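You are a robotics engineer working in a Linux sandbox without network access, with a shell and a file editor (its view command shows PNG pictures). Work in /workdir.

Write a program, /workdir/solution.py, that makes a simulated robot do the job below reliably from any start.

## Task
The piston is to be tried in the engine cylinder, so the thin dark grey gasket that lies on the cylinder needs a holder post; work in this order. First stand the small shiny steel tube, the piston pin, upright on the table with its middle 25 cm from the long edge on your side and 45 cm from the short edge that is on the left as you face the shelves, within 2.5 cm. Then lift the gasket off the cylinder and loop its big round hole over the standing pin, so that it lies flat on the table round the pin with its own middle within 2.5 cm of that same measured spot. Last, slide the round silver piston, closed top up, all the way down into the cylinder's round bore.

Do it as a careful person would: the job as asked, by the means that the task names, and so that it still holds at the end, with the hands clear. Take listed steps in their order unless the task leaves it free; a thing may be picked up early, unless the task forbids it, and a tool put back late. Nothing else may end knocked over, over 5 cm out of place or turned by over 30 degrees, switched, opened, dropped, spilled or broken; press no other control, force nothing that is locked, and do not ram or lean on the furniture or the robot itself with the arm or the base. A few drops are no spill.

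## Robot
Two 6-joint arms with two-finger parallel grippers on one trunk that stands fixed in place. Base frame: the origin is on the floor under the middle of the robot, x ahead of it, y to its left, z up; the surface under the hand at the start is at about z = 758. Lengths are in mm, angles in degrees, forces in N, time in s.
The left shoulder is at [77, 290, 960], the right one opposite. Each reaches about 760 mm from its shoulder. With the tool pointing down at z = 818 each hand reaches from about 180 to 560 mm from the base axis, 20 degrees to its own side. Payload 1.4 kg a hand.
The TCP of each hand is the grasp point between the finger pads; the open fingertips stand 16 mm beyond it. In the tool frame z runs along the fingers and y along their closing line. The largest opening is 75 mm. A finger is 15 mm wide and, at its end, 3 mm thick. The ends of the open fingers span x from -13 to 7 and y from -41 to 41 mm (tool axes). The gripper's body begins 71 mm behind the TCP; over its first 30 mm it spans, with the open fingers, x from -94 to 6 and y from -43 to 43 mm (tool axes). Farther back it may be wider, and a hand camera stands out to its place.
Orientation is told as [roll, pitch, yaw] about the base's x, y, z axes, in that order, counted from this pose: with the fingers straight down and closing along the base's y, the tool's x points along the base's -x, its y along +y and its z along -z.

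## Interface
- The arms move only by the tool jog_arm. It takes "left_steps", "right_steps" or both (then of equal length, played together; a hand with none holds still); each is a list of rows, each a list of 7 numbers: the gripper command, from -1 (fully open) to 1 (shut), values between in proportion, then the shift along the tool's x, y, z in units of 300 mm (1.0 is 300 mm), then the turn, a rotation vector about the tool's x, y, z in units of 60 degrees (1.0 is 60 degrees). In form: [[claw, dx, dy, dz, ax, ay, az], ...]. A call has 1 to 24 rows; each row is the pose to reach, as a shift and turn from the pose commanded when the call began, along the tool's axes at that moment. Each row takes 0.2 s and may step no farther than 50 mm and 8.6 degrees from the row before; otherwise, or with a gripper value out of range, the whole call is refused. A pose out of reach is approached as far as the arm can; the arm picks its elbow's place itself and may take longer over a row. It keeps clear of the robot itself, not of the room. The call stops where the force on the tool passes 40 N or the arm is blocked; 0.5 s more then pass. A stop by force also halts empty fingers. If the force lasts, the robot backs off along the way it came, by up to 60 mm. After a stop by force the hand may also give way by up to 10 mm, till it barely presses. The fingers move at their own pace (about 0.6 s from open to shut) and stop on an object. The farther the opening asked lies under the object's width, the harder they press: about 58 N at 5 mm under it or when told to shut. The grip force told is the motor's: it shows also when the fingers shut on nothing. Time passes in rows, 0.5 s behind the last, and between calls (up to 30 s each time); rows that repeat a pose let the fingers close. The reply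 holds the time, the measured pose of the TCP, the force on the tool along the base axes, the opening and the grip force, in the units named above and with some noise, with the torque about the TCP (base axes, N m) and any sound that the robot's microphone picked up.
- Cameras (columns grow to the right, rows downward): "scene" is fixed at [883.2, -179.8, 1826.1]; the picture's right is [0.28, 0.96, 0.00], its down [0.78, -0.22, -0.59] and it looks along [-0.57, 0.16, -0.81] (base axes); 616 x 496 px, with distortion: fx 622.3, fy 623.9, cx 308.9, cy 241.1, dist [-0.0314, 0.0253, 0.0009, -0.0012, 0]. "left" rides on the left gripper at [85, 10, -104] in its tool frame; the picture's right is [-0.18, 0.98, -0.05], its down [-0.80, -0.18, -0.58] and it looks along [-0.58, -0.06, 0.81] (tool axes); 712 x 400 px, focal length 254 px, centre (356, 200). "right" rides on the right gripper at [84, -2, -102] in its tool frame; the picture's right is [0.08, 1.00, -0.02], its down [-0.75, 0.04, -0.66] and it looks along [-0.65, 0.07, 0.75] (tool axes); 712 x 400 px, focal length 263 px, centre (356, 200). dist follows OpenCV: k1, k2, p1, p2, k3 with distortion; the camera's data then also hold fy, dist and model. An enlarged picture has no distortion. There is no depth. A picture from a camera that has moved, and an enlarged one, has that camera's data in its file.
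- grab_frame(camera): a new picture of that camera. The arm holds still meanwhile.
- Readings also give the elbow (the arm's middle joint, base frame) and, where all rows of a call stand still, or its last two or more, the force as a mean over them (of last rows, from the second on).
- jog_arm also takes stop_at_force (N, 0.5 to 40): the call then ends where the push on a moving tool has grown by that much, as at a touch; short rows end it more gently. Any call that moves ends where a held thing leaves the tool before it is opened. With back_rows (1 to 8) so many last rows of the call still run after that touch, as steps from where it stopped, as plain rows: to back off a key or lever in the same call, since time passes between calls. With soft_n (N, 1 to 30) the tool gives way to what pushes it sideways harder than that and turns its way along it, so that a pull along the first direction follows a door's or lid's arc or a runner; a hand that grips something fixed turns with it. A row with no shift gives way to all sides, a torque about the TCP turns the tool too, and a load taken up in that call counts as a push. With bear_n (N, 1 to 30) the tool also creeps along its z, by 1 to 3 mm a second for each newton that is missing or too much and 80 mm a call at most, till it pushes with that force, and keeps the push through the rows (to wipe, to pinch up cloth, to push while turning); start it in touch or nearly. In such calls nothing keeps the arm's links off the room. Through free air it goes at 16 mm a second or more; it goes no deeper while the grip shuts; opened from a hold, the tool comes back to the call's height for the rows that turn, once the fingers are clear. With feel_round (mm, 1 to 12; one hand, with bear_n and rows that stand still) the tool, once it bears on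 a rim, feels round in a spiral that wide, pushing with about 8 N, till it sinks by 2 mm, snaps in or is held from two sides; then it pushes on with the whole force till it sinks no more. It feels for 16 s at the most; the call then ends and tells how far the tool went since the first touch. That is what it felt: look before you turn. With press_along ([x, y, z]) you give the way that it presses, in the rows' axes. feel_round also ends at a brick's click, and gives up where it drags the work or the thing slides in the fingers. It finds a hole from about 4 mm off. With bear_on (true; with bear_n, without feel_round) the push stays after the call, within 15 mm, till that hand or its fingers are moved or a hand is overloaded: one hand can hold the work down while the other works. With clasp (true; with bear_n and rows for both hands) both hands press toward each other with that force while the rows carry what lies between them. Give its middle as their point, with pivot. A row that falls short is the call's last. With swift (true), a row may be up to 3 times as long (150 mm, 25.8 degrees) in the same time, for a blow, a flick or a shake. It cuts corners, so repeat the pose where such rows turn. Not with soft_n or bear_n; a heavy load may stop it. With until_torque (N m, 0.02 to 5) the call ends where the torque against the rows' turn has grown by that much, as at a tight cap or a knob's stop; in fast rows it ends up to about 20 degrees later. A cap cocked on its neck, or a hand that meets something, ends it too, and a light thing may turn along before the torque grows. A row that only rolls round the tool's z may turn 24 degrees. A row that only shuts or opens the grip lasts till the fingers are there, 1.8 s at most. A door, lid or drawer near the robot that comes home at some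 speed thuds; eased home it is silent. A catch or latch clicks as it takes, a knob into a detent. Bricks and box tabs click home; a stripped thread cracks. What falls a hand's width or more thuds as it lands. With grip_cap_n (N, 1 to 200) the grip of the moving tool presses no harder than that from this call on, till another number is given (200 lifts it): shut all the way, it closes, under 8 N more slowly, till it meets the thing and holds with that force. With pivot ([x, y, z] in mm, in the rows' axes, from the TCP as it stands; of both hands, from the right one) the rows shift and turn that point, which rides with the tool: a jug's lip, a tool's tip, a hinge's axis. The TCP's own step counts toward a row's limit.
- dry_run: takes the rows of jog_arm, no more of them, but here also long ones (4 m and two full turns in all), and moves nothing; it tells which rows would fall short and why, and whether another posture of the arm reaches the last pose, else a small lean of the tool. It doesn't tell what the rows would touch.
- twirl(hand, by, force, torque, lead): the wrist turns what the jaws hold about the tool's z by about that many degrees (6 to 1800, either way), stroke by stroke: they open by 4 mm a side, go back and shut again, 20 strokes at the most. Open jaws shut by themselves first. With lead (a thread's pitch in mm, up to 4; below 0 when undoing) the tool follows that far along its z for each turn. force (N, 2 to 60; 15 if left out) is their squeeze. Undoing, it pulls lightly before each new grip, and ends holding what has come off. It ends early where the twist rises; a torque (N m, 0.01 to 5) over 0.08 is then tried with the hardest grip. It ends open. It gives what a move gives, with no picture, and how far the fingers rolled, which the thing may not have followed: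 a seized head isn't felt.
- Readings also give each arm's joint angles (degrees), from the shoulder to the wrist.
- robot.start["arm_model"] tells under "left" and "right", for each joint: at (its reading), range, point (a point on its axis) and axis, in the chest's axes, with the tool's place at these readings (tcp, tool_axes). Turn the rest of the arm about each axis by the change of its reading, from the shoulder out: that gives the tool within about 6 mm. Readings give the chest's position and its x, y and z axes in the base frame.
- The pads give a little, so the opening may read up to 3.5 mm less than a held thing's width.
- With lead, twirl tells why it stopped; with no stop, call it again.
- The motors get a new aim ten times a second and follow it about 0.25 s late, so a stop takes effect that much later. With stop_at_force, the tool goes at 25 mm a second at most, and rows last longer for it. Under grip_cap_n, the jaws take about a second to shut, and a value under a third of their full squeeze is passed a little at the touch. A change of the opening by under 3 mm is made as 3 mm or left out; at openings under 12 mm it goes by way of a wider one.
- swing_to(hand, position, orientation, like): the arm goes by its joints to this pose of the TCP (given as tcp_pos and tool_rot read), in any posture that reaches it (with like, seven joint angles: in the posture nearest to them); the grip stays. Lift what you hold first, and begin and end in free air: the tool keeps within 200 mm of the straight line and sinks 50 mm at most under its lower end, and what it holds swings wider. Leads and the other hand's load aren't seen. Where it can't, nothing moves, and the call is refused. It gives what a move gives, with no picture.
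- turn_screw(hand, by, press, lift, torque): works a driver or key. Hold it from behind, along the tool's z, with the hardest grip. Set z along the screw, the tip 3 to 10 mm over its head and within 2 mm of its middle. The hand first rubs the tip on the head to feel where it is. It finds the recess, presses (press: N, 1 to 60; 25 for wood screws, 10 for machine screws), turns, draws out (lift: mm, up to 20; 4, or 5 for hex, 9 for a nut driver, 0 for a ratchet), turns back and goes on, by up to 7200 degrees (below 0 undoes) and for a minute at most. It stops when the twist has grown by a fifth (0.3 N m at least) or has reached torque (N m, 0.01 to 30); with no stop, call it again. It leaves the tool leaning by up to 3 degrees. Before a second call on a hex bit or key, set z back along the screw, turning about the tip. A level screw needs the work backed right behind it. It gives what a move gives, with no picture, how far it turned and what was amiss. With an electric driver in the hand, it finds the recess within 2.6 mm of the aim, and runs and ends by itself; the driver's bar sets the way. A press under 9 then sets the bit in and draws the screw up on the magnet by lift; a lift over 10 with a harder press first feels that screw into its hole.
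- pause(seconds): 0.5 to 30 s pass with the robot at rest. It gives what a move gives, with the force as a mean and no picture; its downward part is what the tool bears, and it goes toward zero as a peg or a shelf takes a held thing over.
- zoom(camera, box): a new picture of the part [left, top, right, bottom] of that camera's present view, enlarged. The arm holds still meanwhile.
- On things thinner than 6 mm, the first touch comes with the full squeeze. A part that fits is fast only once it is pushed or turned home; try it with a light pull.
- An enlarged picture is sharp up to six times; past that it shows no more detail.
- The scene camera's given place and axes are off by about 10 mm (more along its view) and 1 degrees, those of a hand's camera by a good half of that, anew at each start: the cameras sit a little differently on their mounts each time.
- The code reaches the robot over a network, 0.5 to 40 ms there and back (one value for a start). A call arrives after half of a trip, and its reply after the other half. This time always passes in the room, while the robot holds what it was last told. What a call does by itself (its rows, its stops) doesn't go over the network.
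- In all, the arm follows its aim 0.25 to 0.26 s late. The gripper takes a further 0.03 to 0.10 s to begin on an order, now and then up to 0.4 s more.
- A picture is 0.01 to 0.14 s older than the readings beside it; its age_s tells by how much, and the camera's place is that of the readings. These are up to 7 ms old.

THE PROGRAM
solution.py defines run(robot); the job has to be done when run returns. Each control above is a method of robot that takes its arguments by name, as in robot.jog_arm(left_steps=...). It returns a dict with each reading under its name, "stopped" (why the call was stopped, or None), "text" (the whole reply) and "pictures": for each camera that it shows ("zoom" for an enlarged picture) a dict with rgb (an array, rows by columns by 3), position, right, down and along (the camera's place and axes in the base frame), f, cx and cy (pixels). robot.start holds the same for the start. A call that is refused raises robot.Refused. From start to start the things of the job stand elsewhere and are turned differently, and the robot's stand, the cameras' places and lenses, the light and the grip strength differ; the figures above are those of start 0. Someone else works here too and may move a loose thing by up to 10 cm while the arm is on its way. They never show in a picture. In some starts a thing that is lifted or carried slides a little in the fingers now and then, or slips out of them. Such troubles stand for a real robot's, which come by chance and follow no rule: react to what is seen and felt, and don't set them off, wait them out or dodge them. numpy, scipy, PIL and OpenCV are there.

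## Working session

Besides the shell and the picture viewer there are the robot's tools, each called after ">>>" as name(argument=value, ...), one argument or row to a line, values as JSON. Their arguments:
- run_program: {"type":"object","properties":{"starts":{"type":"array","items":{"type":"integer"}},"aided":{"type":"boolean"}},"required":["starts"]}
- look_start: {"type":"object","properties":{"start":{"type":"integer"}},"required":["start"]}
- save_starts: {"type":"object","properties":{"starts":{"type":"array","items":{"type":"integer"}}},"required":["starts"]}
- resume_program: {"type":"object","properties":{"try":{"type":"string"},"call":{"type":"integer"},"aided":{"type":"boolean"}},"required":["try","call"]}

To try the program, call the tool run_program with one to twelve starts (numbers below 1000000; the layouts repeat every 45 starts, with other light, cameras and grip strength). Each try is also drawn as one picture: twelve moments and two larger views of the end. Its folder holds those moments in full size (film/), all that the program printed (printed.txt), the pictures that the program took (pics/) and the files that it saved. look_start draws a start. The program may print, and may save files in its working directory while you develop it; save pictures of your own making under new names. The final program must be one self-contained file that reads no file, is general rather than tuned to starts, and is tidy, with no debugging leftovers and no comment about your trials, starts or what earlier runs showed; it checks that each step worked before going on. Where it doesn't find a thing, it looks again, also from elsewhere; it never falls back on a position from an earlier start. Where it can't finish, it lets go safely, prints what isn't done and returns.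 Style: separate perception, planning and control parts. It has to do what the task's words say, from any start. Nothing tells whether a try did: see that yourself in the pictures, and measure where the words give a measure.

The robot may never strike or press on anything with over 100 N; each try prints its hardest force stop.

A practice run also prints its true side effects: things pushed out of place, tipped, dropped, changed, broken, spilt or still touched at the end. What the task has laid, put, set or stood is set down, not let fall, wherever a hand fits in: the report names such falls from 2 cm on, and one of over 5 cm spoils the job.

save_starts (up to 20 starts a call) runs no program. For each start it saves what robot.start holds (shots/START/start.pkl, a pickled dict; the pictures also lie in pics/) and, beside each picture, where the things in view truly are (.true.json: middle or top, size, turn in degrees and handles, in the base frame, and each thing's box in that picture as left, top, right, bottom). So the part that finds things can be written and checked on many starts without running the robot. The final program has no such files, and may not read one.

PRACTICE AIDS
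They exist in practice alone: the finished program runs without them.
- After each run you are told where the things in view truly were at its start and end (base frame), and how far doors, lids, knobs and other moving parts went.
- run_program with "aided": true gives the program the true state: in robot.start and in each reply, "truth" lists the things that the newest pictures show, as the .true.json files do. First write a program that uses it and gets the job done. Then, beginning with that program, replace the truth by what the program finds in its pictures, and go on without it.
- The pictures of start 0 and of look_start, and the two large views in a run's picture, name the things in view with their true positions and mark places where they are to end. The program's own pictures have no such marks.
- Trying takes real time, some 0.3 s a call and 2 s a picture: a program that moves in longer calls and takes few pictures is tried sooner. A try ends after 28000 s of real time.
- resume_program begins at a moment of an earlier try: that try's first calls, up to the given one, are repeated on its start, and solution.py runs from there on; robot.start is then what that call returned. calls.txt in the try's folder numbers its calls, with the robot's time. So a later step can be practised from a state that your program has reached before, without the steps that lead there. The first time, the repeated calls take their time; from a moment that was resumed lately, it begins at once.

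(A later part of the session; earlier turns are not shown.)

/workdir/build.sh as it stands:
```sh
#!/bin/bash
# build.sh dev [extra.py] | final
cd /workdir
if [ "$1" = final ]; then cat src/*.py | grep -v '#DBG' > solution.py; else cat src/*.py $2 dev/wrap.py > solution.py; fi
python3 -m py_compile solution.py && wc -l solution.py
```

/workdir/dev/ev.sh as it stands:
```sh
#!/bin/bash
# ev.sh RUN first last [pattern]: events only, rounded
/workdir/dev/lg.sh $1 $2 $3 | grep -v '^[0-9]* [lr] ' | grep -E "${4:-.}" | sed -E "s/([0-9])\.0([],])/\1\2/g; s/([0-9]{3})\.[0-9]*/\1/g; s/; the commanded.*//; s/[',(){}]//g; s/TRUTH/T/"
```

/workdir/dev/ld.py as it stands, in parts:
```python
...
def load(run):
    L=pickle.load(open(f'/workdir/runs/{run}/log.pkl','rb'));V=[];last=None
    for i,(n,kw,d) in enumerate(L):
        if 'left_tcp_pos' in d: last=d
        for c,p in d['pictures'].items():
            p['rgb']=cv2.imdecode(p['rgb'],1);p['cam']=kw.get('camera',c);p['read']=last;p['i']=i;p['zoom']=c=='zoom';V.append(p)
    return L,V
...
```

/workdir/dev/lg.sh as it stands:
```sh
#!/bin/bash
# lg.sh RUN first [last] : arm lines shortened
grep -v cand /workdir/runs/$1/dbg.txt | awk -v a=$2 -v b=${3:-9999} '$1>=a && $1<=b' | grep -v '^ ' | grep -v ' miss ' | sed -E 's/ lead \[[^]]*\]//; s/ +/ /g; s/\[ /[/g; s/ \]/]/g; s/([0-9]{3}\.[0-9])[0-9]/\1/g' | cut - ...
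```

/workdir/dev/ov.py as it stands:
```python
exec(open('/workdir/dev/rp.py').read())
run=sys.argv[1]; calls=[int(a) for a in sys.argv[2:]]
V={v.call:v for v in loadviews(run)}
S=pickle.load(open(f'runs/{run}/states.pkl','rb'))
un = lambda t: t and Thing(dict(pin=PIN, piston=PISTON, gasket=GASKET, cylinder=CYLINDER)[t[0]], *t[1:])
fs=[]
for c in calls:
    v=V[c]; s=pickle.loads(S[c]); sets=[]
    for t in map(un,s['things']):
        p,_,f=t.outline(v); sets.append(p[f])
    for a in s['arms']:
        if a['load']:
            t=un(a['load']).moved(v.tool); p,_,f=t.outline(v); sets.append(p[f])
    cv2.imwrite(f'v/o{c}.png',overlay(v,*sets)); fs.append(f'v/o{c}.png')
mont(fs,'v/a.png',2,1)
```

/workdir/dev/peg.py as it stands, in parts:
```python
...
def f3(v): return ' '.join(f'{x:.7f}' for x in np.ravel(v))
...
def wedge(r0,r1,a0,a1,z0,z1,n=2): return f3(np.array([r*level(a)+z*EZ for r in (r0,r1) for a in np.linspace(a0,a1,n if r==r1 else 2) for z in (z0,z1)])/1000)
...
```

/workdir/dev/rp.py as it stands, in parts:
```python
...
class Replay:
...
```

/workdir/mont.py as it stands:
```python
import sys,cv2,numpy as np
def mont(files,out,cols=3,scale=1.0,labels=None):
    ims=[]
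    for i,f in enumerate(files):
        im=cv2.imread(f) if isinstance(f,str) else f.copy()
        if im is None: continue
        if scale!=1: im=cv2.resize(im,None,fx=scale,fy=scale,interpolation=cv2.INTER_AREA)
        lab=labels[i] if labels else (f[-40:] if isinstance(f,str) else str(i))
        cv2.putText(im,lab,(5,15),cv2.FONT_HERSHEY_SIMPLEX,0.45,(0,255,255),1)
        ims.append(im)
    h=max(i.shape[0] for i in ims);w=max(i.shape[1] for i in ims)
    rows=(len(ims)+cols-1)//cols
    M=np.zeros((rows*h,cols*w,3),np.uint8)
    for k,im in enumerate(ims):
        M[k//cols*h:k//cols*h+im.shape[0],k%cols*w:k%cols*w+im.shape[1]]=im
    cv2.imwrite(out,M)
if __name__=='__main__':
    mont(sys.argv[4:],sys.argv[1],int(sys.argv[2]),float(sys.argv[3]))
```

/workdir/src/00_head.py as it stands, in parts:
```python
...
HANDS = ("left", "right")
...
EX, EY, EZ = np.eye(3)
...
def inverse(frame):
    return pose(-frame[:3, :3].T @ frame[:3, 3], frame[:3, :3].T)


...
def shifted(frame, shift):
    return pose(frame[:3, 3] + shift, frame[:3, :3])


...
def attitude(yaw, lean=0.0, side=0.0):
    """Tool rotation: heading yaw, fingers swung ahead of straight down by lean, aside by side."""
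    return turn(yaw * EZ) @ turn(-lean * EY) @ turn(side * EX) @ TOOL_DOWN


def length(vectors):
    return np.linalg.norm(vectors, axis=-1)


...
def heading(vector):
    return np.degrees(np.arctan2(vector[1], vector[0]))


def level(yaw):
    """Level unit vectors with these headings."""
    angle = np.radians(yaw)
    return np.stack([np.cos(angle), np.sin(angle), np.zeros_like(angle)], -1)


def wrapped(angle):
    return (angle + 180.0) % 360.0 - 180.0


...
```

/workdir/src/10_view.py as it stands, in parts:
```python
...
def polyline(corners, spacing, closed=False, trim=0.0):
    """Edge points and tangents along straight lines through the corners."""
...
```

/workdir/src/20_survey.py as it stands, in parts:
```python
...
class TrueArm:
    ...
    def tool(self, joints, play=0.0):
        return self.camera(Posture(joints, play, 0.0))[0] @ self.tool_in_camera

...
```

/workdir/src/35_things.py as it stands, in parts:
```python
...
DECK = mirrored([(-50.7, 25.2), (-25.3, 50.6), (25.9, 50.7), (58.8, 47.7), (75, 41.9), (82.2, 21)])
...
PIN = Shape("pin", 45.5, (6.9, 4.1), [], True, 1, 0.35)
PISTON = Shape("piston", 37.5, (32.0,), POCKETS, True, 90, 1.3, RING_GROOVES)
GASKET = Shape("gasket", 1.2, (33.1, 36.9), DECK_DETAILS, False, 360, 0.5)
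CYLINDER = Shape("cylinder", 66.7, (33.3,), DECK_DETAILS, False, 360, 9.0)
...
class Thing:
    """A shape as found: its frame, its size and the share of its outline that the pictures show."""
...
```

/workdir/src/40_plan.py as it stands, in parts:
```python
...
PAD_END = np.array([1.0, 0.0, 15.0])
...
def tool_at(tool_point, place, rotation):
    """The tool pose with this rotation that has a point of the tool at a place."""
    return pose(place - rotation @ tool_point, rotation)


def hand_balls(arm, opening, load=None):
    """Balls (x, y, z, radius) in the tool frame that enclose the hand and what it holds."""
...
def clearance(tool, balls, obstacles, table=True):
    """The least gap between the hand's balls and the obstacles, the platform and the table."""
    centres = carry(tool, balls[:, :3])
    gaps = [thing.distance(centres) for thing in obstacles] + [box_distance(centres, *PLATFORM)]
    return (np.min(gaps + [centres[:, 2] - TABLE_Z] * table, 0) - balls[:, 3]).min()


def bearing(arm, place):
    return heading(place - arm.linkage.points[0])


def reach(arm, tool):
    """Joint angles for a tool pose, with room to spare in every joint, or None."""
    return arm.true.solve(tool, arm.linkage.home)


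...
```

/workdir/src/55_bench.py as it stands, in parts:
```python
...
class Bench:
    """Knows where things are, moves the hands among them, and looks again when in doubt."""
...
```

>>> resume_program(
  try="029_start9",
  call=178,
)

```text
start 9: the program crashed; ended at 495 s after 81 calls; force stops 0; side effects: piston is still touched; picture: runs/031_start9/film.png
truly, at the start (base frame, mm): wrist pin middle [518.0, 128.0, 784.0], turned -164.0 degrees; folding table top top [625.0, -284.0, 761.0], turned -94.0 degrees; steel head gasket middle [451.0, -101.0, 834.0], turned -94.0 degrees; piston middle [273.0, -184.0, 781.0], turned -97.0 degrees; cylinder bore top [452.0, -86.0, 761.0], turned -106.0 degrees; engine cylinder middle [451.0, -90.0, 797.0], turned -94.0 degrees; cylinder stud middle [624.0, 511.0, 764.0], turned -91.0 degrees; cylinder stud middle [626.0, 548.0, 764.0], turned -95.0 degrees; cylinder stud middle [631.0, 530.0, 764.0], turned -93.0 degrees; cylinder stud middle [634.0, 567.0, 764.0], turned -97.0 degrees
truly, at the end (base frame, mm): wrist pin middle [442.0, 192.0, 784.0], turned -161.0 degrees; steel head gasket middle [445.0, 182.0, 761.0], turned -106.0 degrees; piston middle [449.0, -88.0, 850.0], turned -53.0 degrees; engine cylinder middle [450.0, -90.0, 797.0], turned -102.0 degrees; head nut middle [710.0, -39.0, 765.0], turned -41.0 degrees; head nut middle [725.0, 103.0, 765.0], turned -76.0 degrees; head nut middle [813.0, -26.0, 765.0], turned -78.0 degrees; head nut middle [812.0, 38.0, 769.0], turned -37.0 degrees; roller weight pack middle [852.0, -136.0, 777.0]
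Traceback (most recent call last):
  File "solution.py", line 2021, in run
    try: _run(rec)
         ~~~~^^^^^
  File "solution.py", line 1979, in run
    for i in range(7): attempt(flip=i%2, deep=i==6)
                       ~~~~~~~^^^^^^^^^^^^^^^^^^^^^
  File "solution.py", line 1974, in attempt
    course([(T,h,0,P,N1,0,tw,0),(T-2,h,0,P2,N2,0,tw,0),(end,-1,0,P2,N2,0,tw,0)],(4,n2)); see()
    ~~~~~~^^^^^^^^^^^^^^^^^^^^^^^^^^^^^^^^^^^^^^^^^^^^^^^^^^^^^^^^^^^^^^^^^^^^^^^^^^^^^
  File "solution.py", line 1949, in course
    arm.trace(out); say(np.round(keys[-1], 1).tolist())
    ~~~~~~~~~^^^^^
  File "solution.py", line 1403, in trace
    raise Setback(f"the {self.hand} arm cannot reach along its way")
<run_path>.Setback: the right arm cannot reach along its way
```

```bash
cd /workdir && dev/ev.sh $(ls runs | tail -1) 0 999 'wob|SEEN|Error|SETB'; python3 dev/resume.py 029_start2 180 "$(cat dev/exp1.txt)
    $(cat dev/exp2.txt)
    for i in range(7): attempt(flip=i%2, deep=i==6)"
```

```text
9 SEEN [0.64 0.78 -4.08] [-0.57 0.48] [-0.28 -0.03] [-0.57 -0.68 -0.38] 0.96 0.92
21 SEEN [0.6 0.45 -4.33] [-0.87 0.84] [-0.52 0.05] [3.96 -1.15 -0.31] 0.96 0.91
32 SEEN [0.66 0.5 -4.37] [-1.09 0.22] [-0.45 -0.13] [1.28 -0.54 -0.23] 0.98 0.92
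44 SEEN [0.74 0.03 -1.46] [0.77 1.61] [-0.25 -0.24] [-0.07 -0.64 -0.49] 0.95 0.91
59 SEEN [0.48 0.32 -2.13] [0.5 2.54] [-0.34 -0.01] [4.66 -2.09 -0.87] 0.92 0.92
71 SEEN [0.1 -0.66 -3.07] [3.91 3.74] [-0.33 0.04] [-1.15 2.17 -1.27] 0.96 0.92
2023 solution.py
```

>>> resume_program(
  try="029_start2",
  call=180,
)

```text
start 2: the program ran to its end; ended at 524 s after 93 calls; force stops 0; side effects: piston is still touched; picture: runs/032_start2/film.png
truly, at the start (base frame, mm): wrist pin middle [601.0, 271.0, 789.0], turned -133.0 degrees; folding table top top [640.0, -211.0, 767.0], turned -87.0 degrees; steel head gasket middle [495.0, -17.0, 835.0], turned -87.0 degrees; piston middle [270.0, 47.0, 786.0], turned 162.0 degrees; cylinder bore top [494.0, -2.0, 768.0], turned -99.0 degrees; engine cylinder middle [495.0, -5.0, 801.0], turned -87.0 degrees; cylinder stud middle [543.0, 576.0, 771.0], turned -84.0 degrees; cylinder stud middle [541.0, 615.0, 771.0], turned -88.0 degrees; cylinder stud middle [548.0, 597.0, 771.0], turned -86.0 degrees; cylinder stud middle [546.0, 636.0, 771.0], turned -90.0 degrees
truly, at the end (base frame, mm):
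```

```bash
cd /workdir && dev/ev.sh $(ls runs | tail -1) 0 999 'wob|SEEN|Error|SETB'; python3 dev/resume.py 029_start8 498 "$(cat dev/exp1.txt)
    $(cat dev/exp2.txt)
    for i in range(7): attempt(flip=i%2, deep=i==6)"
```

```text
9 SEEN [0.52 0.06 -1.76] [2.87 -0.46] [0.03 -0.05] [0.85 0.4 -0.3] 0.88 0.89
24 SEEN [0.66 0.21 -4.46] [-0.25 0.02] [-0.12 -0.06] [1.73 0.67 0.11] 0.91 0.88
36 SEEN [0.68 0.04 -5.12] [-0.99 0.39] [0.01 -0.07] [0.8 0.25 0.1] 0.91 0.86
52 SEEN [0.62 0.2 -3.63] [-0.04 0.24] [-0.07 -0.07] [1.52 1.22 -1.18] 0.9 0.86
64 SEEN [0.61 0.2 -4.2] [-0.04 -0.01] [0.07 -0.02] [1.99 0.67 -0.94] 0.9 0.86
78 SEEN [0.59 0.11 -4.01] [-0.86 0.39] [-0.16 -0.07] [1.02 0.33 0.01] 0.88 0.9
91 SEEN [0.61 0.2 -4.23] [-0.16 0.15] [-0.03 -0.04] [2.84 0.83 -0.55] 0.91 0.87
92 INSERT wob [3.22 -1.4 -20.54] [-1.65 -0.05]
93 SEEN [0.5 0.06 -20.96] [-0.31 -0.32] [0.01 0.23] [2.35 -1.29 0.01] 0.87 0.9
2023 solution.py
```

>>> resume_program(
  try="029_start8",
  call=498,
)

```text
start 8: the program ran to its end; ended at 1122 s after 92 calls; force stops 0; side effects: piston is still touched; head gasket was dropped, not set down; picture: runs/033_start8/film.png
truly, at the start (base frame, mm): wrist pin middle [670.0, 195.0, 785.0], turned 144.0 degrees; folding table top top [676.0, -278.0, 763.0], turned -90.0 degrees; steel head gasket middle [639.0, -108.0, 832.0], turned -90.0 degrees; piston middle [435.0, -16.0, 782.0], turned 121.0 degrees; engine cylinder middle [639.0, -96.0, 797.0], turned -90.0 degrees
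truly, at the end (base frame, mm): wrist pin middle [469.0, 183.0, 785.0], turned 136.0 degrees; folding table top top [676.0, -278.0, 763.0], turned -90.0 degrees; steel head gasket middle [461.0, 168.0, 764.0], turned -114.0 degrees; piston middle [633.0, -97.0, 850.0], turned 105.0 degrees; engine cylinder middle [630.0, -102.0, 797.0], turned -93.0 degrees; roller weight pack middle [893.0, -116.0, 779.0]; parts cleaner can middle [715.0, -403.0, 853.0], turned -15.0 degrees; head nut middle [913.0, -13.0, 767.0], turned -80.0 degrees; can lid middle [715.0, -403.0, 945.0], turned -15.0 degrees; short socket middle [623.0, -422.0, 777.0], turned -43.0 degrees; head nut middle [927.0, 37.0, 767.0], turned 126.0 degrees; steel rule middle [621.0, -461.0, 764.0], turned -178.0 degrees; head nut middle [935.0, 82.0, 767.0], turned -15.0 degrees; head nut middle [992.0, 38.0, 767.0], turned -118.0 degrees; zip bag of bushes middle [861.0, -428.0, 782.0]; small ratchet middle [664.0, -502.0, 773.0], turned -161.0 degrees
truly, parts that move: small torque wrench setting grip turns from 0 (shut) to 270 (open) degrees: 0 at the start, 0 to 0 on the way, 0 at the end
```

```bash
cd /workdir && dev/ev.sh $(ls runs | tail -1) 0 999 'wob|SEEN|Error|Setb'
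```

```text
11 SEEN [0.64 0.16 -3.34] [1.03 -0.14] [-0.07 -0.06] [2.67 -0.79 -2.16] 0.84 0.89
24 SEEN [-0.29 -0.18 -1.04] [1.19 -0.75] [-0.15 -0.01] [1.91 4.06 -1.26] 0.87 0.89
36 SEEN [0.59 -0.07 -3.87] [-0.47 -0.16] [-0.06 -0.01] [4.23 0.49 -2.01] 0.8 0.86
48 SEEN [-0.72 0.02 -3.15] [5.12 -1.41] [-0.15 0.05] [0.69 2.4 -0.73] 0.94 0.88
61 SEEN [0.14 -0.14 -5.19] [-0.41 -0.2] [0.04 -0.03] [4.88 0.68 -2.43] 0.95 0.92
75 SEEN [-0.4 -0.12 -1.47] [1.93 -0.82] [-0.14 0.] [0.11 0.74 -1.4] 0.96 0.88
88 SEEN [0.09 0.54 -0.05] [-0.99 -0.04] [0.02 -0.06] [2.66 0.72 -2.61] 0.96 0.86
89 INSERT wob [0.35 0.74 -1.03] [0.35 -0.24]
90 INSERT wob [-0.89 1.61 -1.39] [0.54 -0.28]
91 INSERT wob [-0.52 1.27 -1.26] [0.26 -0.15]
92 SEEN [-3.3 0.18 -0.69] [0.38 -0.18] [-0.24 0.09] [3.36 1.17 -3.8] 0.97 0.89
```

```bash
cd /workdir && cat > dev/hold.py <<'E'
exec(open('/workdir/dev/rp.py').read())
for run in sys.argv[1:]:
    S=pickle.load(open(f'runs/{run}/states.pkl','rb')); L=pickle.load(open(f'runs/{run}/log.pkl','rb')); last=None; print(run)
    for c in sorted(S):
        for h,a in zip(HANDS,pickle.loads(S[c])['arms']):
            if a['load'] and a['load'][0]=='piston':
                f=a['load'][1]
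                if last is None or abs(f-last).max()>1e-6:
                    r=PAD_END-f[:3,3]; ax=f[:3,2]
                    print(' ',c,'depth %.1f off %.1f lean %.1f side %.1f'%(-r@ax, r@np.cross(EY,ax), np.degrees(np.arctan2(-ax[0],-ax[2])), ax[1]*57.3), L[c][2][h+'_width'],L[c][2][h+'_gripper_force'])
                last=f
E
python3 dev/hold.py 031_start9 032_start2 033_start8 029_start7 029_start10; python3 dev/ov.py 033_start8 48 92
```

```text
031_start9
  0 depth 15.5 off -1.6 lean 0.1 side -0.0 69.0 57.3Traceback (most recent call last):
  File "/workdir/dev/hold.py", line 10, in <module>
    print(' ',c,'depth %.1f off %.1f lean %.1f side %.1f'%(-r@ax, r@np.cross(EY,ax), np.degrees(np.arctan2(-ax[0],-ax[2])), ax[1]*57.3), L[c][2][h+'_width'],L[c][2][h+'_gripper_force'])
                                                                                                                                         ~~~~~~~^^^^^^^^^^^^
KeyError: 'right_width'
Traceback (most recent call last):
  File "/workdir/dev/ov.py", line 8, in <module>
    v=V[c]; s=pickle.loads(S[c]); sets=[]
                           ~^^^
KeyError: 92
```

View /workdir/v/a.png

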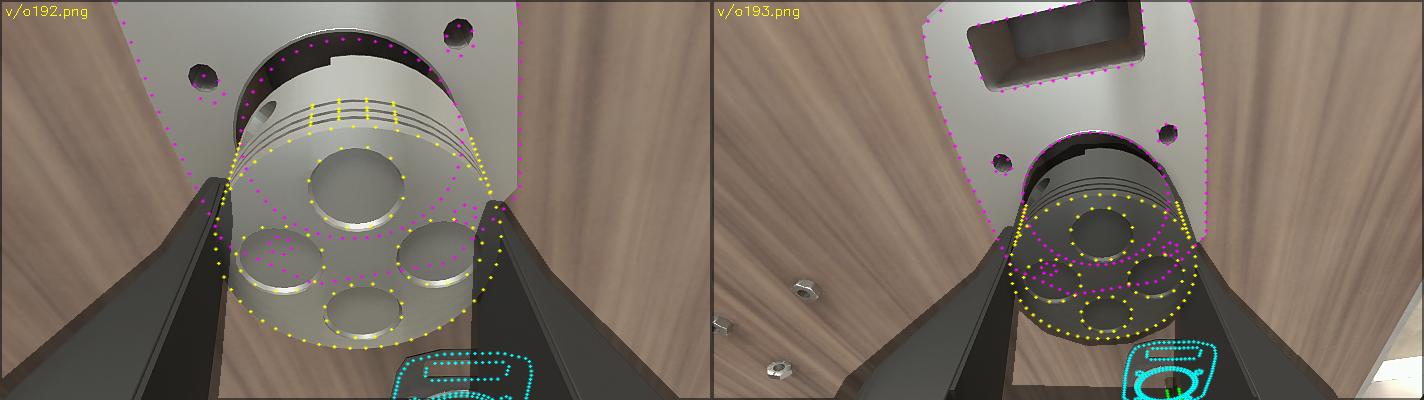

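```bash
cd /workdir && sed -i "s/L\[c\]\[2\]\[h+'_width'\],L\[c\]\[2\]\[h+'_gripper_force'\]/*[[x[2][h+k] for x in L[:c+1] if h+k in x[2]][-1] for k in ('_width','_gripper_force')]/" dev/hold.py; sed -i 's/S\[c\])/S[min(c,max(S))])/' dev/ov.py; python3 dev/hold.py 031_start9 032_start2 033_start8 029_start7 029_start10 | tr '\n' ';' | sed 's/depth/d/g; s/;0/\n0/g'; python3 dev/ov.py 033_start8 48 92
```

```text
031_start9;  0 d 15.5 off -1.6 lean 0.1 side -0.0 69.0 57.3;  2 d 15.8 off -1.7 lean -0.0 side 0.0 69.0 56.9;  14 d 15.7 off -1.8 lean 0.3 side 0.0 69.0 57.1;  26 d 15.6 off -1.5 lean 0.2 side -0.1 68.9 56.8;  37 d 15.4 off -1.5 lean 1.3 side -0.1 68.9 56.8;  52 d 15.2 off -1.2 lean -1.3 side -0.2 68.9 57.0;  64 d 15.0 off -2.0 lean -4.7 side -0.4 68.9 56.6;  76 d 14.9 off -2.0 lean -9.1 side -0.7 68.7 56.6
032_start2;  0 d 15.4 off -2.1 lean 19.6 side 0.1 63.6 52.3;  2 d 15.5 off -2.1 lean 19.6 side 0.2 63.6 52.3;  15 d 15.0 off -2.4 lean 15.3 side -0.2 63.3 51.0;  29 d 15.0 off -2.3 lean 15.8 side -0.2 63.3 51.1;  44 d 11.3 off -2.3 lean 16.1 side -0.3 63.3 49.7;  57 d 11.1 off -2.5 lean 15.3 side -0.4 63.3 50.2;  71 d 11.2 off -2.4 lean 15.3 side -0.3 63.3 49.4;  84 d 11.3 off -2.5 lean 15.7 side -0.4 63.3 49.9
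033_start8;  0 d 11.0 off -1.6 lean 39.7 side -0.1 63.7 50.0;  4 d 10.1 off -1.1 lean 43.2 side 1.4 63.7 50.4;  17 d 10.3 off -1.0 lean 42.8 side 1.5 63.7 50.5;  29 d 9.8 off -1.2 lean 44.8 side 1.6 63.7 50.2;  41 d 10.2 off -0.8 lean 44.2 side 1.7 63.7 49.9;  54 d 9.6 off -0.7 lean 50.0 side 2.3 63.4 49.6;  69 d 9.4 off -1.0 lean 49.2 side 2.3 63.4 50.0;  81 d 9.6 off -1.0 lean 51.4 side 2.4 63.4 49.4
029_start7;  255 d 14.1 off -3.2 lean 19.7 side 0.2 61.9 51.2;  257 d 14.5 off -3.2 lean 19.8 side 0.5 61.9 51.9;  341 d 15.5 off -0.6 lean 20.0 side -0.0 61.6 52.2;  343 d 14.7 off -0.8 lean 19.9 side 0.2 61.6 51.8
029_start10;  218 d 14.0 off 0.4 lean 20.0 side 0.1 63.6 52.0;  220 d 13.6 off 0.4 lean 20.0 side 0.1 63.6 51.9;
```

View /workdir/v/a.png

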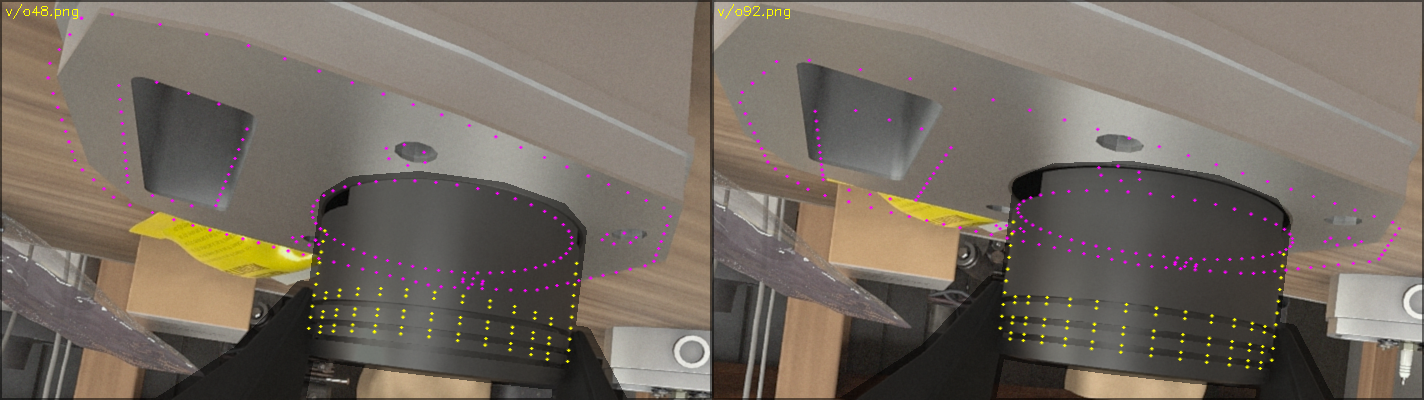

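```bash
cd /workdir && for s in 3 5 7 8 10; do echo == $s; dev/lg.sh 029_start$s 0 | grep -B4 -E '^[0-9]+ [lr] .*(left|slip|leave)' | sed -E 's/HOLD (.....).*tilted/HOLD \1/; s/ F \[[^]]*\]//' | grep -v TRUTH | cut -c1-110; done; cat runs/029_start7/calls.txt | sed -n 255,262p | cut -c1-300
```

```text
== 3
93 r 173.9 [517.5 -80.75 825.5] w 16.2 16.6 
94 r 175.8 [514.4 -122.2 847.1] w 14.6 16.2 
95 HOLD gaske [3.32 -2.88 7.2] [11.26 -5.55] 0.64
96 r 178.8 [514.8 -98.83 851.7] w 0.0 0.2 stopped in row 4 (right hand): the held thing left the tool; the com
--
127 r 235.3 [515.8 -81.9 824.5] w 17.0 16.9 
128 r 237.3 [509.2 -124.4 846.6] w 15.4 16.5 
129 HOLD gaske [6.87 -3.13 7.96] [14.76 -1.21] 0.66
130 r 240.9 [512.5 -79.85 849.3] w 0.0 45.1 stopped in row 6 (right hand): the held thing left the tool; the c
--
161 r 297.1 [507.4 -66.84 825.8] w 16.5 17.3 
162 r 299.1 [499.8 -109. 846.2] w 15.1 17.5 
163 HOLD gaske [-5. 2.16 11.87] [16.39 -0.72] 0.8
164 r 302.6 [495.8 -62.55 848.8] w 0.0 0.0 stopped in row 7 (right hand): the held thing left the tool; the co
--
576 l 1035.7 [449.1 -29.37 767.6] w 33.2 0.1 
577 l 1036.8 [448.7 -30.75 768.0] w 33.2 0.0 
578 l 1037.9 [449.5 -30.6 768.8] w 33.2 0.1 
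579 l 1039.2 [450.5 -29.47 761.9] w 33.2 0.0 
580 l 1041.9 [454.2 -30.92 764.1] w 0.8 0.1 stopped in row 3 (left hand): the held thing left the tool; the co
--
626 l 1131.7 [449.4 -25.39 790.5] w 33.8 0.0 
627 GLANCE gasket [445.2 -67.91 763.2] [-2.44 3.21 -3.44] -132.7 0.88
628 l 1133.7 [446.3 -24.31 772.6] w 33.8 0.0 
629 l 1135.0 [446.9 -24.68 762.4] w 33.8 0.0 
630 l 1137.4 [448.8 -24.8 764.3] w 0.0 3.4 stopped in row 1 (left hand): the held thing left the tool; the com
== 5
101 r 184.6 [554.7 -31.87 830.1] w 35.0 0.1 
102 r 186.9 [555.5 -32.08 829.6] w 16.8 16.9 
103 r 188.9 [592.1 -63.33 854.1] w 15.0 16.3 
104 HOLD gaske [-5.63 -0.66 4.62] [14.48 0.98] 0.72
105 r 192.2 [568.7 -26.81 854.5] w 0.0 0.1 stopped in row 5 (right hand): the held thing left the tool; the co
--
157 r 276.7 [564.9 -15.22 827.7] w 17.4 16.9 
158 r 278.7 [589.4 -53.36 846.8] w 17.4 16.6 
159 HOLD gaske [-0.77 3.15 -0.35] [-0.14 -0.13] 0.83
160 r 282.2 [522.7 72.04 856.2] w 0.0 39.1 stopped in row 11 (right hand): the held thing left the tool; the c
--
375 l 617.9 [462.5 101.0 761.0] w 17.3 16.7 
376 l 619.9 [461.7 60.94 769.4] w 17.3 17.0 
377 HOLD gaske [4.17 2.42 -0.13] [-0.84 -0.08] 0.93
378 l 624.2 [451.8 180.9 820.2] w 0.0 5.6 stopped in row 14 (left hand): the held thing left the tool; the com
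== 7
255 r 423.8 [427.9 -213.8 782.1] w 61.9 51.2 
256 r 425.8 [430.8 -213. 777.0] w 61.9 51.9 
257 HOLD pisto [0.13 -0.38 0.41] [0.05 0.33] 0.9
258 r 428.9 [434.6 -211.5 834.8] w 0.0 36.9 stopped in row 5 (right hand): the held thing left the tool; the c
--
342 r 557.6 [504.9 -249.7 778.3] w 61.6 51.8 
343 HOLD pisto [0.15 0.06 -0.72] [-0.13 0.18] 0.87
344 SOUND heard thud, thud
344 r 561.9 [504.1 -203.4 841.6] w 0.0 35.8 stopped in row 9 (right hand): the held thing left the tool; the c
== 8
445 r 815.8 [583.9 -18.73 825.4] w 16.9 19.3 
446 r 817.7 [608.2 -54.4 845.0] w 16.9 19.8 
447 HOLD gaske [-3.43 2.72 -0.72] [-0.42 0.32] 0.71
448 r 823.9 [469.5 178.5 869.2] w 0.0 39.5 stopped in row 21 (right hand): the held thing left the tool; the c
== 10
218 r 393.8 [343.1 1.05 783.6] w 63.6 52.0 
219 r 395.7 [341.9 0.22 777.2] w 63.6 51.9 
220 HOLD pisto [-0.01 -0. -0.43] [0.02 -0.03] 0.85
221 r 401.6 [482.3 -122.6 847.2] w 0.0 32.5 stopped in row 19 (right hand): the held thing left the tool; the 
--
341 l 577.1 [422.9 156.8 760.7] w 17.2 17.6 
342 l 579.1 [396.1 120.8 777.2] w 17.2 17.3 
343 HOLD gaske [0.68 0.81 -1.07] [-0.14 -0.04] 0.86
344 l 581.6 [396.5 121.3 817.4] w 0.0 40.7 stopped in row 6 (left hand): the held thing left the tool; the com
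255 423.8 s jog_arm
256 425.8 s jog_arm
257 425.8 s zoom
258 428.9 s jog_arm
259 429.6 s swing_to
260 431.1 s jog_arm
261 432.5 s jog_arm
262 434.4 s jog_arm
```

```bash
cd /workdir && dev/ev.sh 029_start7 240 400 'TRUTH|SOUND|SETB' | cut -c1-130; echo; dev/ev.sh 029_start10 210 400 'TRUTH|SOUND|SETB'| cut -c1-130; echo;  dev/ev.sh 029_start5 100 420 'TRUTH|SOUND|SETB'| cut -c1-130; echo; dev/ev.sh 029_start8 440 490 'TRUTH|SOUND|SETB'| cut -c1-130; python3 - <<'E'
import pickle
L=pickle.load(open('runs/029_start7/log.pkl','rb')); print(L[258][2]['stopped'])
E
```

```text
244 T st pin: [347 208 786] -144 0 gasket: [345 201 765] -153 0
257 T piston: [428 -216 801] 31 1
259 SETBACK the right arm stopped stopped in row 5 right hand: the held thing left the tool
285 T piston: [435 -214 783] 15 0
298 T piston: [504 -253 783] 20 0
298 SETBACK the piston is not where it was
343 T piston: [504 -253 799] 20 0
344 SOUND heard thud thud
345 SETBACK the right arm stopped stopped in row 9 right hand: the held thing left the tool
371 T piston: [748 -454 35] 13 90

220 T piston: [348 -1 792] 127 1
222 SETBACK the right arm stopped stopped in row 19 right hand: the held thing left the tool
228 T piston: [398 -8 788] -63 90
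247 T gasket: [404 109 769] -74 0
249 T gasket: [398 104 814] -119 0
260 T gasket: [399 105 757] -119 0
279 T gasket: [396 107 769] -119 0
281 T gasket: [396 104 811] -119 1
292 T gasket: [400 104 757] -119 0 piston: [398 -8 788] -64 90
311 T gasket: [396 106 768] -119 1
313 T gasket: [396 105 809] -120 0
324 T gasket: [401 102 757] -119 0
343 T gasket: [396 104 769] -120 0
345 SETBACK the left arm stopped stopped in row 6 left hand: the held thing left the tool
350 T gasket: [387 107 757] -117 0
372 SETBACK the fingers have not closed on the gasket
395 SETBACK the fingers do not get round the gasket

106 SETBACK the right arm stopped stopped in row 5 right hand: the held thing left the tool
113 T gasket: [581 -73 832] -99 0
159 T gasket: [578 -58 848] -96 0
161 SETBACK the right arm stopped stopped in row 11 right hand: the held thing left the tool
168 T gasket: [462 57 762] -79 0
245 SETBACK the fingers do not get round the gasket
250 T gasket: [460 45 762] -80 0
269 SETBACK the fingers do not get round the gasket
298 SETBACK the fingers do not get round the gasket
329 SETBACK the fingers do not get round the gasket
334 T gasket: [461 41 762] -80 0
353 SETBACK the fingers do not get round the gasket
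377 T gasket: [463 49 768] -77 0
379 SETBACK the left arm stopped stopped in row 14 left hand: the held thing left the tool
384 T gasket: [457 165 762] -56 0
403 T st pin: [449 189 786] -87 3
407 SETBACK the fingers do not get round the gasket
412 T st pin: [448 189 786] -87 0

447 T gasket: [608 -73 847] -99 0
449 SETBACK the right arm stopped stopped in row 21 right hand: the held thing left the tool
456 T gasket: [461 168 764] -114 0
stopped in row 5 (right hand): the held thing left the tool; the commanded pose is now the measured one
```

```bash
cd /workdir && cat dev/lay.py | head -40; cat > dev/t.py <<'E'
exec(open('/workdir/dev/rp.py').read())
un = lambda t: t and Thing(dict(pin=PIN, piston=PISTON, gasket=GASKET, cylinder=CYLINDER)[t[0]], *t[1:])
R=Replay('029_start29'); print(np.array(R.start['arm_model']['left']['range']).T)
S=pickle.load(open('runs/029_start29/states.pkl','rb')); s=pickle.loads(S[60])
b=Bench(R); b.things={t.shape:t for t in map(un,s['things'])}
for a,d in zip(b.arms,s['arms']): a.true.errors,a.true.tool_in_camera=d['errors'],d['tic']
pin=b.things[PIN]; print(pin.top,pin.scale, b.arms[0].linkage.points, b.arms[0].linkage.tool[:3,3])
for arm in b.arms:
  print(arm.hand,length((pin.top-arm.linkage.points[0])[:2]),inverse(arm.true.tool_in_camera)[:3,3]); arm.linkage.low[2]=5
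  for lean in (50,53,56,58,60,62,64):
    place=pin.top-np.interp(lean,(40,60),(26,8))*EZ; tool=tool_at(PAD_END,place,attitude(bearing(arm,place),lean)); balls=hand_balls(arm,45)
    print(lean,reach(arm,tool),reach(arm,shifted(tool,45*EZ)),round(clearance(tool,balls[balls[:,2]<-20],[]),1))
E
python3 dev/t.py; dev/ev.sh 029_start8 60 440 'SLID|PLAN g|TRUTH|SETB' | cut -c1-110 | head -40
```

```text
exec(open('/workdir/dev/rp.py').read())
class R: pass
def layout(n):
    st=pickle.load(open(f'shots/{n}/start.pkl','rb')); r=R(); r.start=st; T={}
    for f in glob.glob(f'shots/{n}/pics/*.true.json'):
        d=json.load(open(f))
        for t in (d if isinstance(d,list) else d['things']): T[t['name']]=t
    arms=[Arm(r,h) for h in HANDS]
    for a in arms: p=st['pictures'][a.hand]; a.true.tool_in_camera=find_fingers([View(Station(a.hand,p),p)],a.true.stated_mount)
    return arms,T
if __name__=='__main__':
    arms,T=layout(0)
    for k in ('wrist pin','piston','steel head gasket','engine cylinder','cylinder bore','folding table top'): print(T[k])
def world(T):
    c=T['engine cylinder']; T.setdefault('cylinder bore',{'top':np.array(c['centre'])-3.5*level(c['yaw'])}); T.setdefault('steel head gasket',{'size':[135],'yaw':c['yaw']})
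    g,c,p,s,b,tt=(T[k] for k in ('steel head gasket','engine cylinder','wrist pin','piston','cylinder bore','folding table top'))
    sc=c['size'][2]/66.7; sg=g['size'][0]/135; sp=p['size'][2]/45.5
    cyl=Thing(CYLINDER,pose((*b['top'][:2],760+66.7*sc),turn(c['yaw']*EZ)),sc)
    gas=Thing(GASKET,pose(cyl.top+1.2*EZ,turn(g['yaw']*EZ)),sg)
    pin=Thing(PIN,pose((*p['centre'][:2],760+45.5*sp)),sp); pis=Thing(PISTON,pose((*s['centre'][:2],760+38*sc)),sc)
    spot=carry(pose((*tt['top'][:2],760),turn(tt['yaw']*EZ)),(-460,-210,0))
    return cyl,gas,pin,pis,spot
[[-148.  -88.    0.    2.  -88.    2. -118.]
 [ 173.  118.    0.  175.   88.  178.  118.]]
[739.37  23.96 803.38] 0.988476466165281 [[  60.1  300.   919. ]
 [  76.7  288.8  959.9]
 [ 154.3  236.5 1206.7]
 [ 363.1   95.7 1192. ]
 [ 395.2   74.1 1117.6]
 [ 362.    96.3 1082.7]] [316.4  96.8 952.3]
left 733.2210661021888 [ 90.19  10.6  -99.26]
50 None None 19.5
53 None None 14.6
56 None None 9.7
58 None None 6.5
60 None None 3.3
62 None None -1.7
64 [20.98 81.56 35.98  0.59 91.12 -2.18] [20.95 76.43 36.05  5.65 91.1  -2.2 ] -6.7
right 752.5711249492956 [  85.36   -5.79 -101.55]
50 None None 24.7
53 None None 19.9
56 None None 15.0
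58 None None 11.8
60 None None 8.6
62 None None 3.6
64 None None -1.3
66 T st pin: [469 183 785] 136 0
78 SLIDE -135 [-30.15 30.35 -0.]
78 PLAN gasket right room 1.0 lean 45.0 swing -3.76 -7.49
95 T gasket: [637 -110 832] -90 0
95 SLID [array[-1.86 -0.09 1.32] np.float640.8409090909090909]
95 SLIDE -135 [-28.5 29.83 -0.]
95 PLAN gasket right room 1.0 lean 45.0 swing -3.8 -7.44
111 T linder: [639 -97 797] -90 0
111 SLID [array[0.06 1.75 1.35] np.float640.820627802690583]
111 SLIDE -135 [-27.99 28.75 -0.]
111 PLAN gasket right room 1.0 lean 45.0 swing -3.79 -7.32
127 SLID [array[0.69 0.07 1.41] np.float640.84375]
127 SLIDE -135 [-28.49 30.72 -0.]
127 PLAN gasket right room 1.0 lean 45.0 swing -3.83 -7.55
143 SLID [array[0.9  1.13 0.88] np.float640.8482142857142857]
143 SETBACK the gasket does not slide
162 SLIDE -135 [-27.81 29.51 -0.]
162 PLAN gasket right room 1.0 lean 45.0 swing -3.83 -7.42
178 SLID [array[0.37 1.38 1.54] np.float640.8488888888888889]
178 SLIDE -135 [-28.89 29.91 -0.]
178 PLAN gasket right room 1.0 lean 45.0 swing -3.8 -7.46
194 T gasket: [636 -110 832] -90 0
194 SLID [array[0.12 1.1  0.54] np.float640.852017937219731]
194 SLIDE -135 [-28.34 28.78 -0.]
194 PLAN gasket right room 1.0 lean 45.0 swing -3.79 -7.33
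210 T gasket: [637 -111 832] -90 0 linder: [638 -97 797] -90 0
210 SLID [array[1.37 0.07 1.29] np.float640.8303571428571429]
210 SLIDE -135 [-28.88 29.98 -0.]
210 PLAN gasket right room 1.0 lean 45.0 swing -3.81 -7.48
228 T gasket: [636 -111 832] -90 0
228 SLID [array[0.  1.28 1.33] np.float640.8258928571428571]
228 SETBACK the gasket does not slide
247 SLIDE -135 [-27.56 29.95 -0.]
247 PLAN gasket right room 1.0 lean 45.0 swing -3.86 -7.48
264 T gasket: [637 -111 832] -90 0
264 SLID [array[0.52 2.98 1.41] np.float640.8318965517241379]
264 SLIDE -135 [-28.97 29.36 -0.]
264 PLAN gasket right room 1.0 lean 45.0 swing -3.79 -7.4
282 T gasket: [636 -111 832] -89 0
282 SLID [array[0.49 0.24 1.09] np.float640.8705357142857143]
```

```bash
cd /workdir && dev/lg.sh 029_start8 80 95 | cut -c1-100; dev/ev.sh 029_start8 283 445 'SLID |PLAN g' | cut -c1-80; for s in 1 2 3 4 5 6 7 9 10 17; do echo -n "$s: "; dev/ev.sh 029_start$s 0 999 'SLID|PLAN g' | head -3 | tr '\n' ' ' | sed -E 's/room [0-9.]*//; s/np.float.*//; s/PLAN gasket//'; echo; done; dev/lg.sh 029_start2 80 89 | cut -c1-100
```

```text
80 r 153.9 [668.3 -117.4 855.8] F [-2.8 0. 1.] w 0.0 34.6 
81 GLANCE gasket [635.3 -89.04 828.3] [0.07 -1.43 -0.4] -89.62 0.86
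82 r 155.7 [668.1 -119.2 836.6] F [-5. -0.8 1.3] w 0.0 33.8 
83 r 156.6 [668.5 -120.5 837.2] F [-1. -0.1 -0.7] w 0.0 34.3 
84 r 158.3 [670.1 -119.7 833.7] F [0.1 -0.1 1.7] w 0.0 33.7 
85 r 159.8 [669.0 -120.1 831.9] F [1.1 0.7 5.] w 0.0 34.6 
86 r 164.0 [629.4 -93.31 809.9] F [6.3 1.4 1.9] w 0.0 34.0 
87 r 166.6 [627.0 -91.06 809.6] F [-0.5 -1. 0.2] w 0.0 34.4 
88 r 169.1 [626.8 -88.32 809.3] F [-2.5 -1.1 -0.3] w 0.0 34.2 
89 r 171.6 [627.6 -87.2 808.4] F [-6.7 -2.1 -0.4] w 0.0 34.1 
90 r 174.4 [629.9 -86.95 808.3] F [-1.5 -0.8 -1.] w 0.0 34.6 
91 r 176.9 [633.6 -86.28 810.0] F [2.6 1.1 -0.6] w 0.0 34.4 
92 r 178.4 [630.5 -88.65 805.3] F [-7.1 -1.6 2.4] w 0.0 34.4 
93 r 179.9 [631.8 -88.97 806.9] F [6.9 2.1 -0.4] w 0.0 34.3 
94 r 182.1 [633.4 -88.31 853.9] F [1.2 0.5 -1.9] w 0.0 34.3 
95 TRUTH {'gasket': ([637.0, -110.0, 832.0], -90.0, 0)}
95 SLID [(array([-1.86, -0.09, 1.32]), np.float64(0.8409090909090909))]
95 SLIDE -135 [-28.5 29.83 -0.]
95 PLAN gasket right room 1.0 lean 45.0 swing -3.8 -7.44
298 SLID [array[0.79 0.63 1.22] np.float640.8026905829596412]
298 PLAN gasket right room 1.0 lean 45.0 swing -3.78 -7.35
315 SLID [array[0.6  0.64 0.82] np.float640.8526785714285715]
334 PLAN gasket right room 1.0 lean 45.0 swing -3.89 -7.45
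352 SLID [array[-2.63 2.44 1.42] np.float640.8054298642533937]
352 PLAN gasket right room 1.0 lean 45.0 swing -3.98 -7.45
368 SLID [array[-2.21 -19.87 1.72] np.float640.8181818181818182]
368 PLAN gasket right room 1.0 lean 40.0 swing -4.36 -9.9
380 SLID [array[-8.93 52.6  1.73] np.float640.8283261802575107]
380 PLAN gasket right room 1.0 lean 45.0 swing -3.96 -4.65
392 SLID [array[-1.  1.9  0.92] np.float640.777292576419214]
411 PLAN gasket right room 1.0 lean 45.0 swing -3.55 -4.27
423 SLID [array[1.1  2.14 1.23] np.float640.7688888888888888]
423 PLAN gasket right room 1.0 lean 50.0 swing -3.34 -4.09
438 SLID [array[-13.  4.31 0.11] np.float640.7991071428571429]
438 PLAN gasket right room 1.0 lean 40.0 swing 10.98 19.35
1: 75 SLIDE -135 [-31.87 30.56 -0.] 75  right  lean 10.0 swing -5.96 -11.97 88 SLID [array[-34.94 29.16 0.44] 
2: 77 SLIDE -135 [-31.36 28.71 -0.] 77  right  lean 25.0 swing -4.87 -9.56 89 SLID [array[-28.27 24.86 2.01] 
3: 74 SLIDE 180 [3.13 37.75 -0.] 74  right  lean 10.0 swing -5.41 -9.57 87 SLID [array[3.22 39.7  1.18] 
4: 83 SLIDE -135 [-28.21 37.35 -0.] 83  right  lean 30.0 swing -4.4 -9.24 96 SLID [array[-29.38 35.69 0.87] 
5: 83 SLIDE -135 [-30.21 30.2 -0.] 83  right  lean 40.0 swing -4.02 -7.89 95 SLID [array[-28.72 27.8  1.53] 
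6: 82 SLIDE 180 [-0.19 37.29 -0.] 82  right  lean 20.0 swing -4.91 -8.53 94 SLID [array[0.4  39.23 0.95] 
7: 78 SLIDE 180 [-23.87 26.64 -0.] 78  right  lean 20.0 swing -5.24 -9.24 91 SLID [array[-25.06 26.74 0.55] 
9: 75 SLIDE -135 [-29.78 34.54 -0.] 75  right  lean 10.0 swing -5.83 -11.75 88 SLID [array[-30.86 30.98 1.35] 
10: 74 SLIDE -135 [-25.31 31.67 -0.] 74  right  lean 20.0 swing -4.85 -9.31 88 SLID [array[-30.25 29.6  1.1] 
17: 79 SLIDE 180 [0.32 40.89 -0.] 79  right  lean 30.0 swing -4.72 -8.57 91 SLID [array[2.16 41.63 0.55] 
80 GLANCE gasket [483.5 -8.78 828.6] [0.49 -1.83 -0.04] -87.91 0.93
81 r 157.0 [518.8 -37.21 837.5] F [5.2 4.7 1.8] w 0.0 35.0 
82 r 158.7 [520.4 -36.73 832.8] F [1.7 1.4 4.2] w 0.0 35.3 
83 r 160.2 [519.8 -36.6 831.8] F [4.4 2.4 7.4] w 0.0 35.1 
84 r 164.4 [496.0 -15.55 832.2] F [4.9 0.3 5.5] w 0.0 35.1 
85 r 166.3 [486.3 -7.78 831.9] F [5.7 0.9 5.4] w 0.0 34.9 
86 r 167.8 [487.9 -9.5 832.8] F [3. 1.3 3.] w 0.0 35.4 
87 r 169.4 [488.8 -9.89 833.8] F [-0.1 0.4 1.6] w 0.0 35.0 
88 r 170.9 [486.8 -8.25 853.3] F [0.9 1.1 -1.7] w 0.0 35.1 
89 SLID [(array([-28.27, 24.86, 2.01]), np.float64(0.8658008658008658))]
89 SLIDE -135 [-3.7 3.43 -0.]
89 PLAN gasket left room 1.0 lean 0.0 swing 84.19 -0.92
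```

```bash
cd /workdir && cat > dev/drop.py <<'E'
exec(open('/workdir/dev/peg.py').read())
from collections import Counter
def model(mu):
    A=f'<mesh name="body" vertex="{f3(np.array([32*level(a)+z*EZ for a in np.arange(0,360,6) for z in (0,-32)])/1000)}"/>'; x='<geom type="mesh" mesh="body"/>'
    for i,a in enumerate(np.r_[-54:54:18,126:234:18]): A+=f'<mesh name="t{i}" vertex="{wedge(29,32,a,a+18,-37.5,-25,4)}"/>'; x+=f'<geom type="mesh" mesh="t{i}"/>'
    c=''; D=polyline(DECK,1,True)[0]; rad=lambda a: length(D[np.abs(wrapped(heading(D.T)-a)).argmin()])
    for a in range(0,360,15):
        A+=f'<mesh name="c{a}" vertex="{f3(np.array([r*level(b)+z*EZ for b in (a,a+15) for r in (32.4,rad(b)) for z in (0,67)])/1000)}"/>'; c+=f'<geom type="mesh" mesh="c{a}"/>'
    return mujoco.MjModel.from_xml_string(f'<mujoco><option timestep=".002" cone="elliptic" impratio="10"/><default><geom friction="{mu}" solref=".005 1"/></default><asset>{A}</asset><worldbody><geom type="plane" size="2 2 .1"/>{c}<body><freejoint/><inertial pos="0 0 -.014" mass=".13" diaginertia="6e-5 6e-5 9e-5"/>{x}</body></worldbody></mujoco>')
m=model(.7); rng=np.random.default_rng(0)
for h in (5,18):
  for r in range(10,100,8):
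    C=Counter()
    for i in range(12):
        d=mujoco.MjData(m); a=rng.uniform(90,270); d.qpos[:3]=((r+rng.uniform(-4,4))*level(a)+(67+37.5+h)*EZ)/1000; y=rng.uniform(0,np.pi); d.qpos[3:]=np.cos(y),0,0,np.sin(y); d.qvel[:3]=-.07*level(a)
        mujoco.mj_step(m,d,1500); t=np.degrees(np.arccos(d.xmat[1][8])); z=d.xipos[1][2]*1000
        C[('deck' if z>60 else 'table')+str(int(round(t/15)*15))+('roll' if length(d.qvel[:2])>.01 else '')]+=1
    print(h,r,dict(C))
E
python3 dev/drop.py
```

```text
5 10 {'deck30': 6, 'deck0': 5, 'deck45': 1}
5 18 {'deck60': 3, 'deck0': 7, 'deck45': 2}
5 26 {'deck15': 1, 'deck75': 2, 'deck0': 8, 'deck60': 1}
5 34 {'deck0': 11, 'deck15': 1}
5 42 {'table90': 2, 'deck0': 8, 'deck15': 2}
5 50 {'table180': 5, 'table165roll': 2, 'table180roll': 2, 'table90': 1, 'table90roll': 2}
5 58 {'table90': 3, 'table180': 5, 'table90roll': 2, 'table180roll': 1, 'table165roll': 1}
5 66 {'table90roll': 4, 'table180': 4, 'table90': 4}
5 74 {'table90roll': 4, 'table180': 2, 'table90': 6}
5 82 {'table180': 8, 'table90roll': 2, 'table90': 2}
5 90 {'table0': 10, 'table180roll': 1, 'table180': 1}
5 98 {'table0': 12}
18 10 {'deck30': 8, 'deck0': 3, 'deck45': 1}
18 18 {'deck0': 9, 'deck60': 2, 'deck45': 1}
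18 26 {'deck0': 11, 'deck75': 1}
18 34 {'deck0': 10, 'deck15': 2}
18 42 {'deck0': 7, 'deck15': 4, 'table90roll': 1}
18 50 {'table90': 5, 'table180': 5, 'deck0': 1, 'table180roll': 1}
18 58 {'table180roll': 3, 'table90roll': 3, 'table180': 4, 'table0': 1, 'table90': 1}
18 66 {'table180': 2, 'table90': 6, 'table165roll': 3, 'table180roll': 1}
18 74 {'table90': 5, 'table90roll': 2, 'table165roll': 1, 'table180': 4}
18 82 {'table90roll': 4, 'table180': 3, 'table90': 5}
18 90 {'table0': 6, 'table180': 5, 'table165roll': 1}
18 98 {'table0': 12}
```

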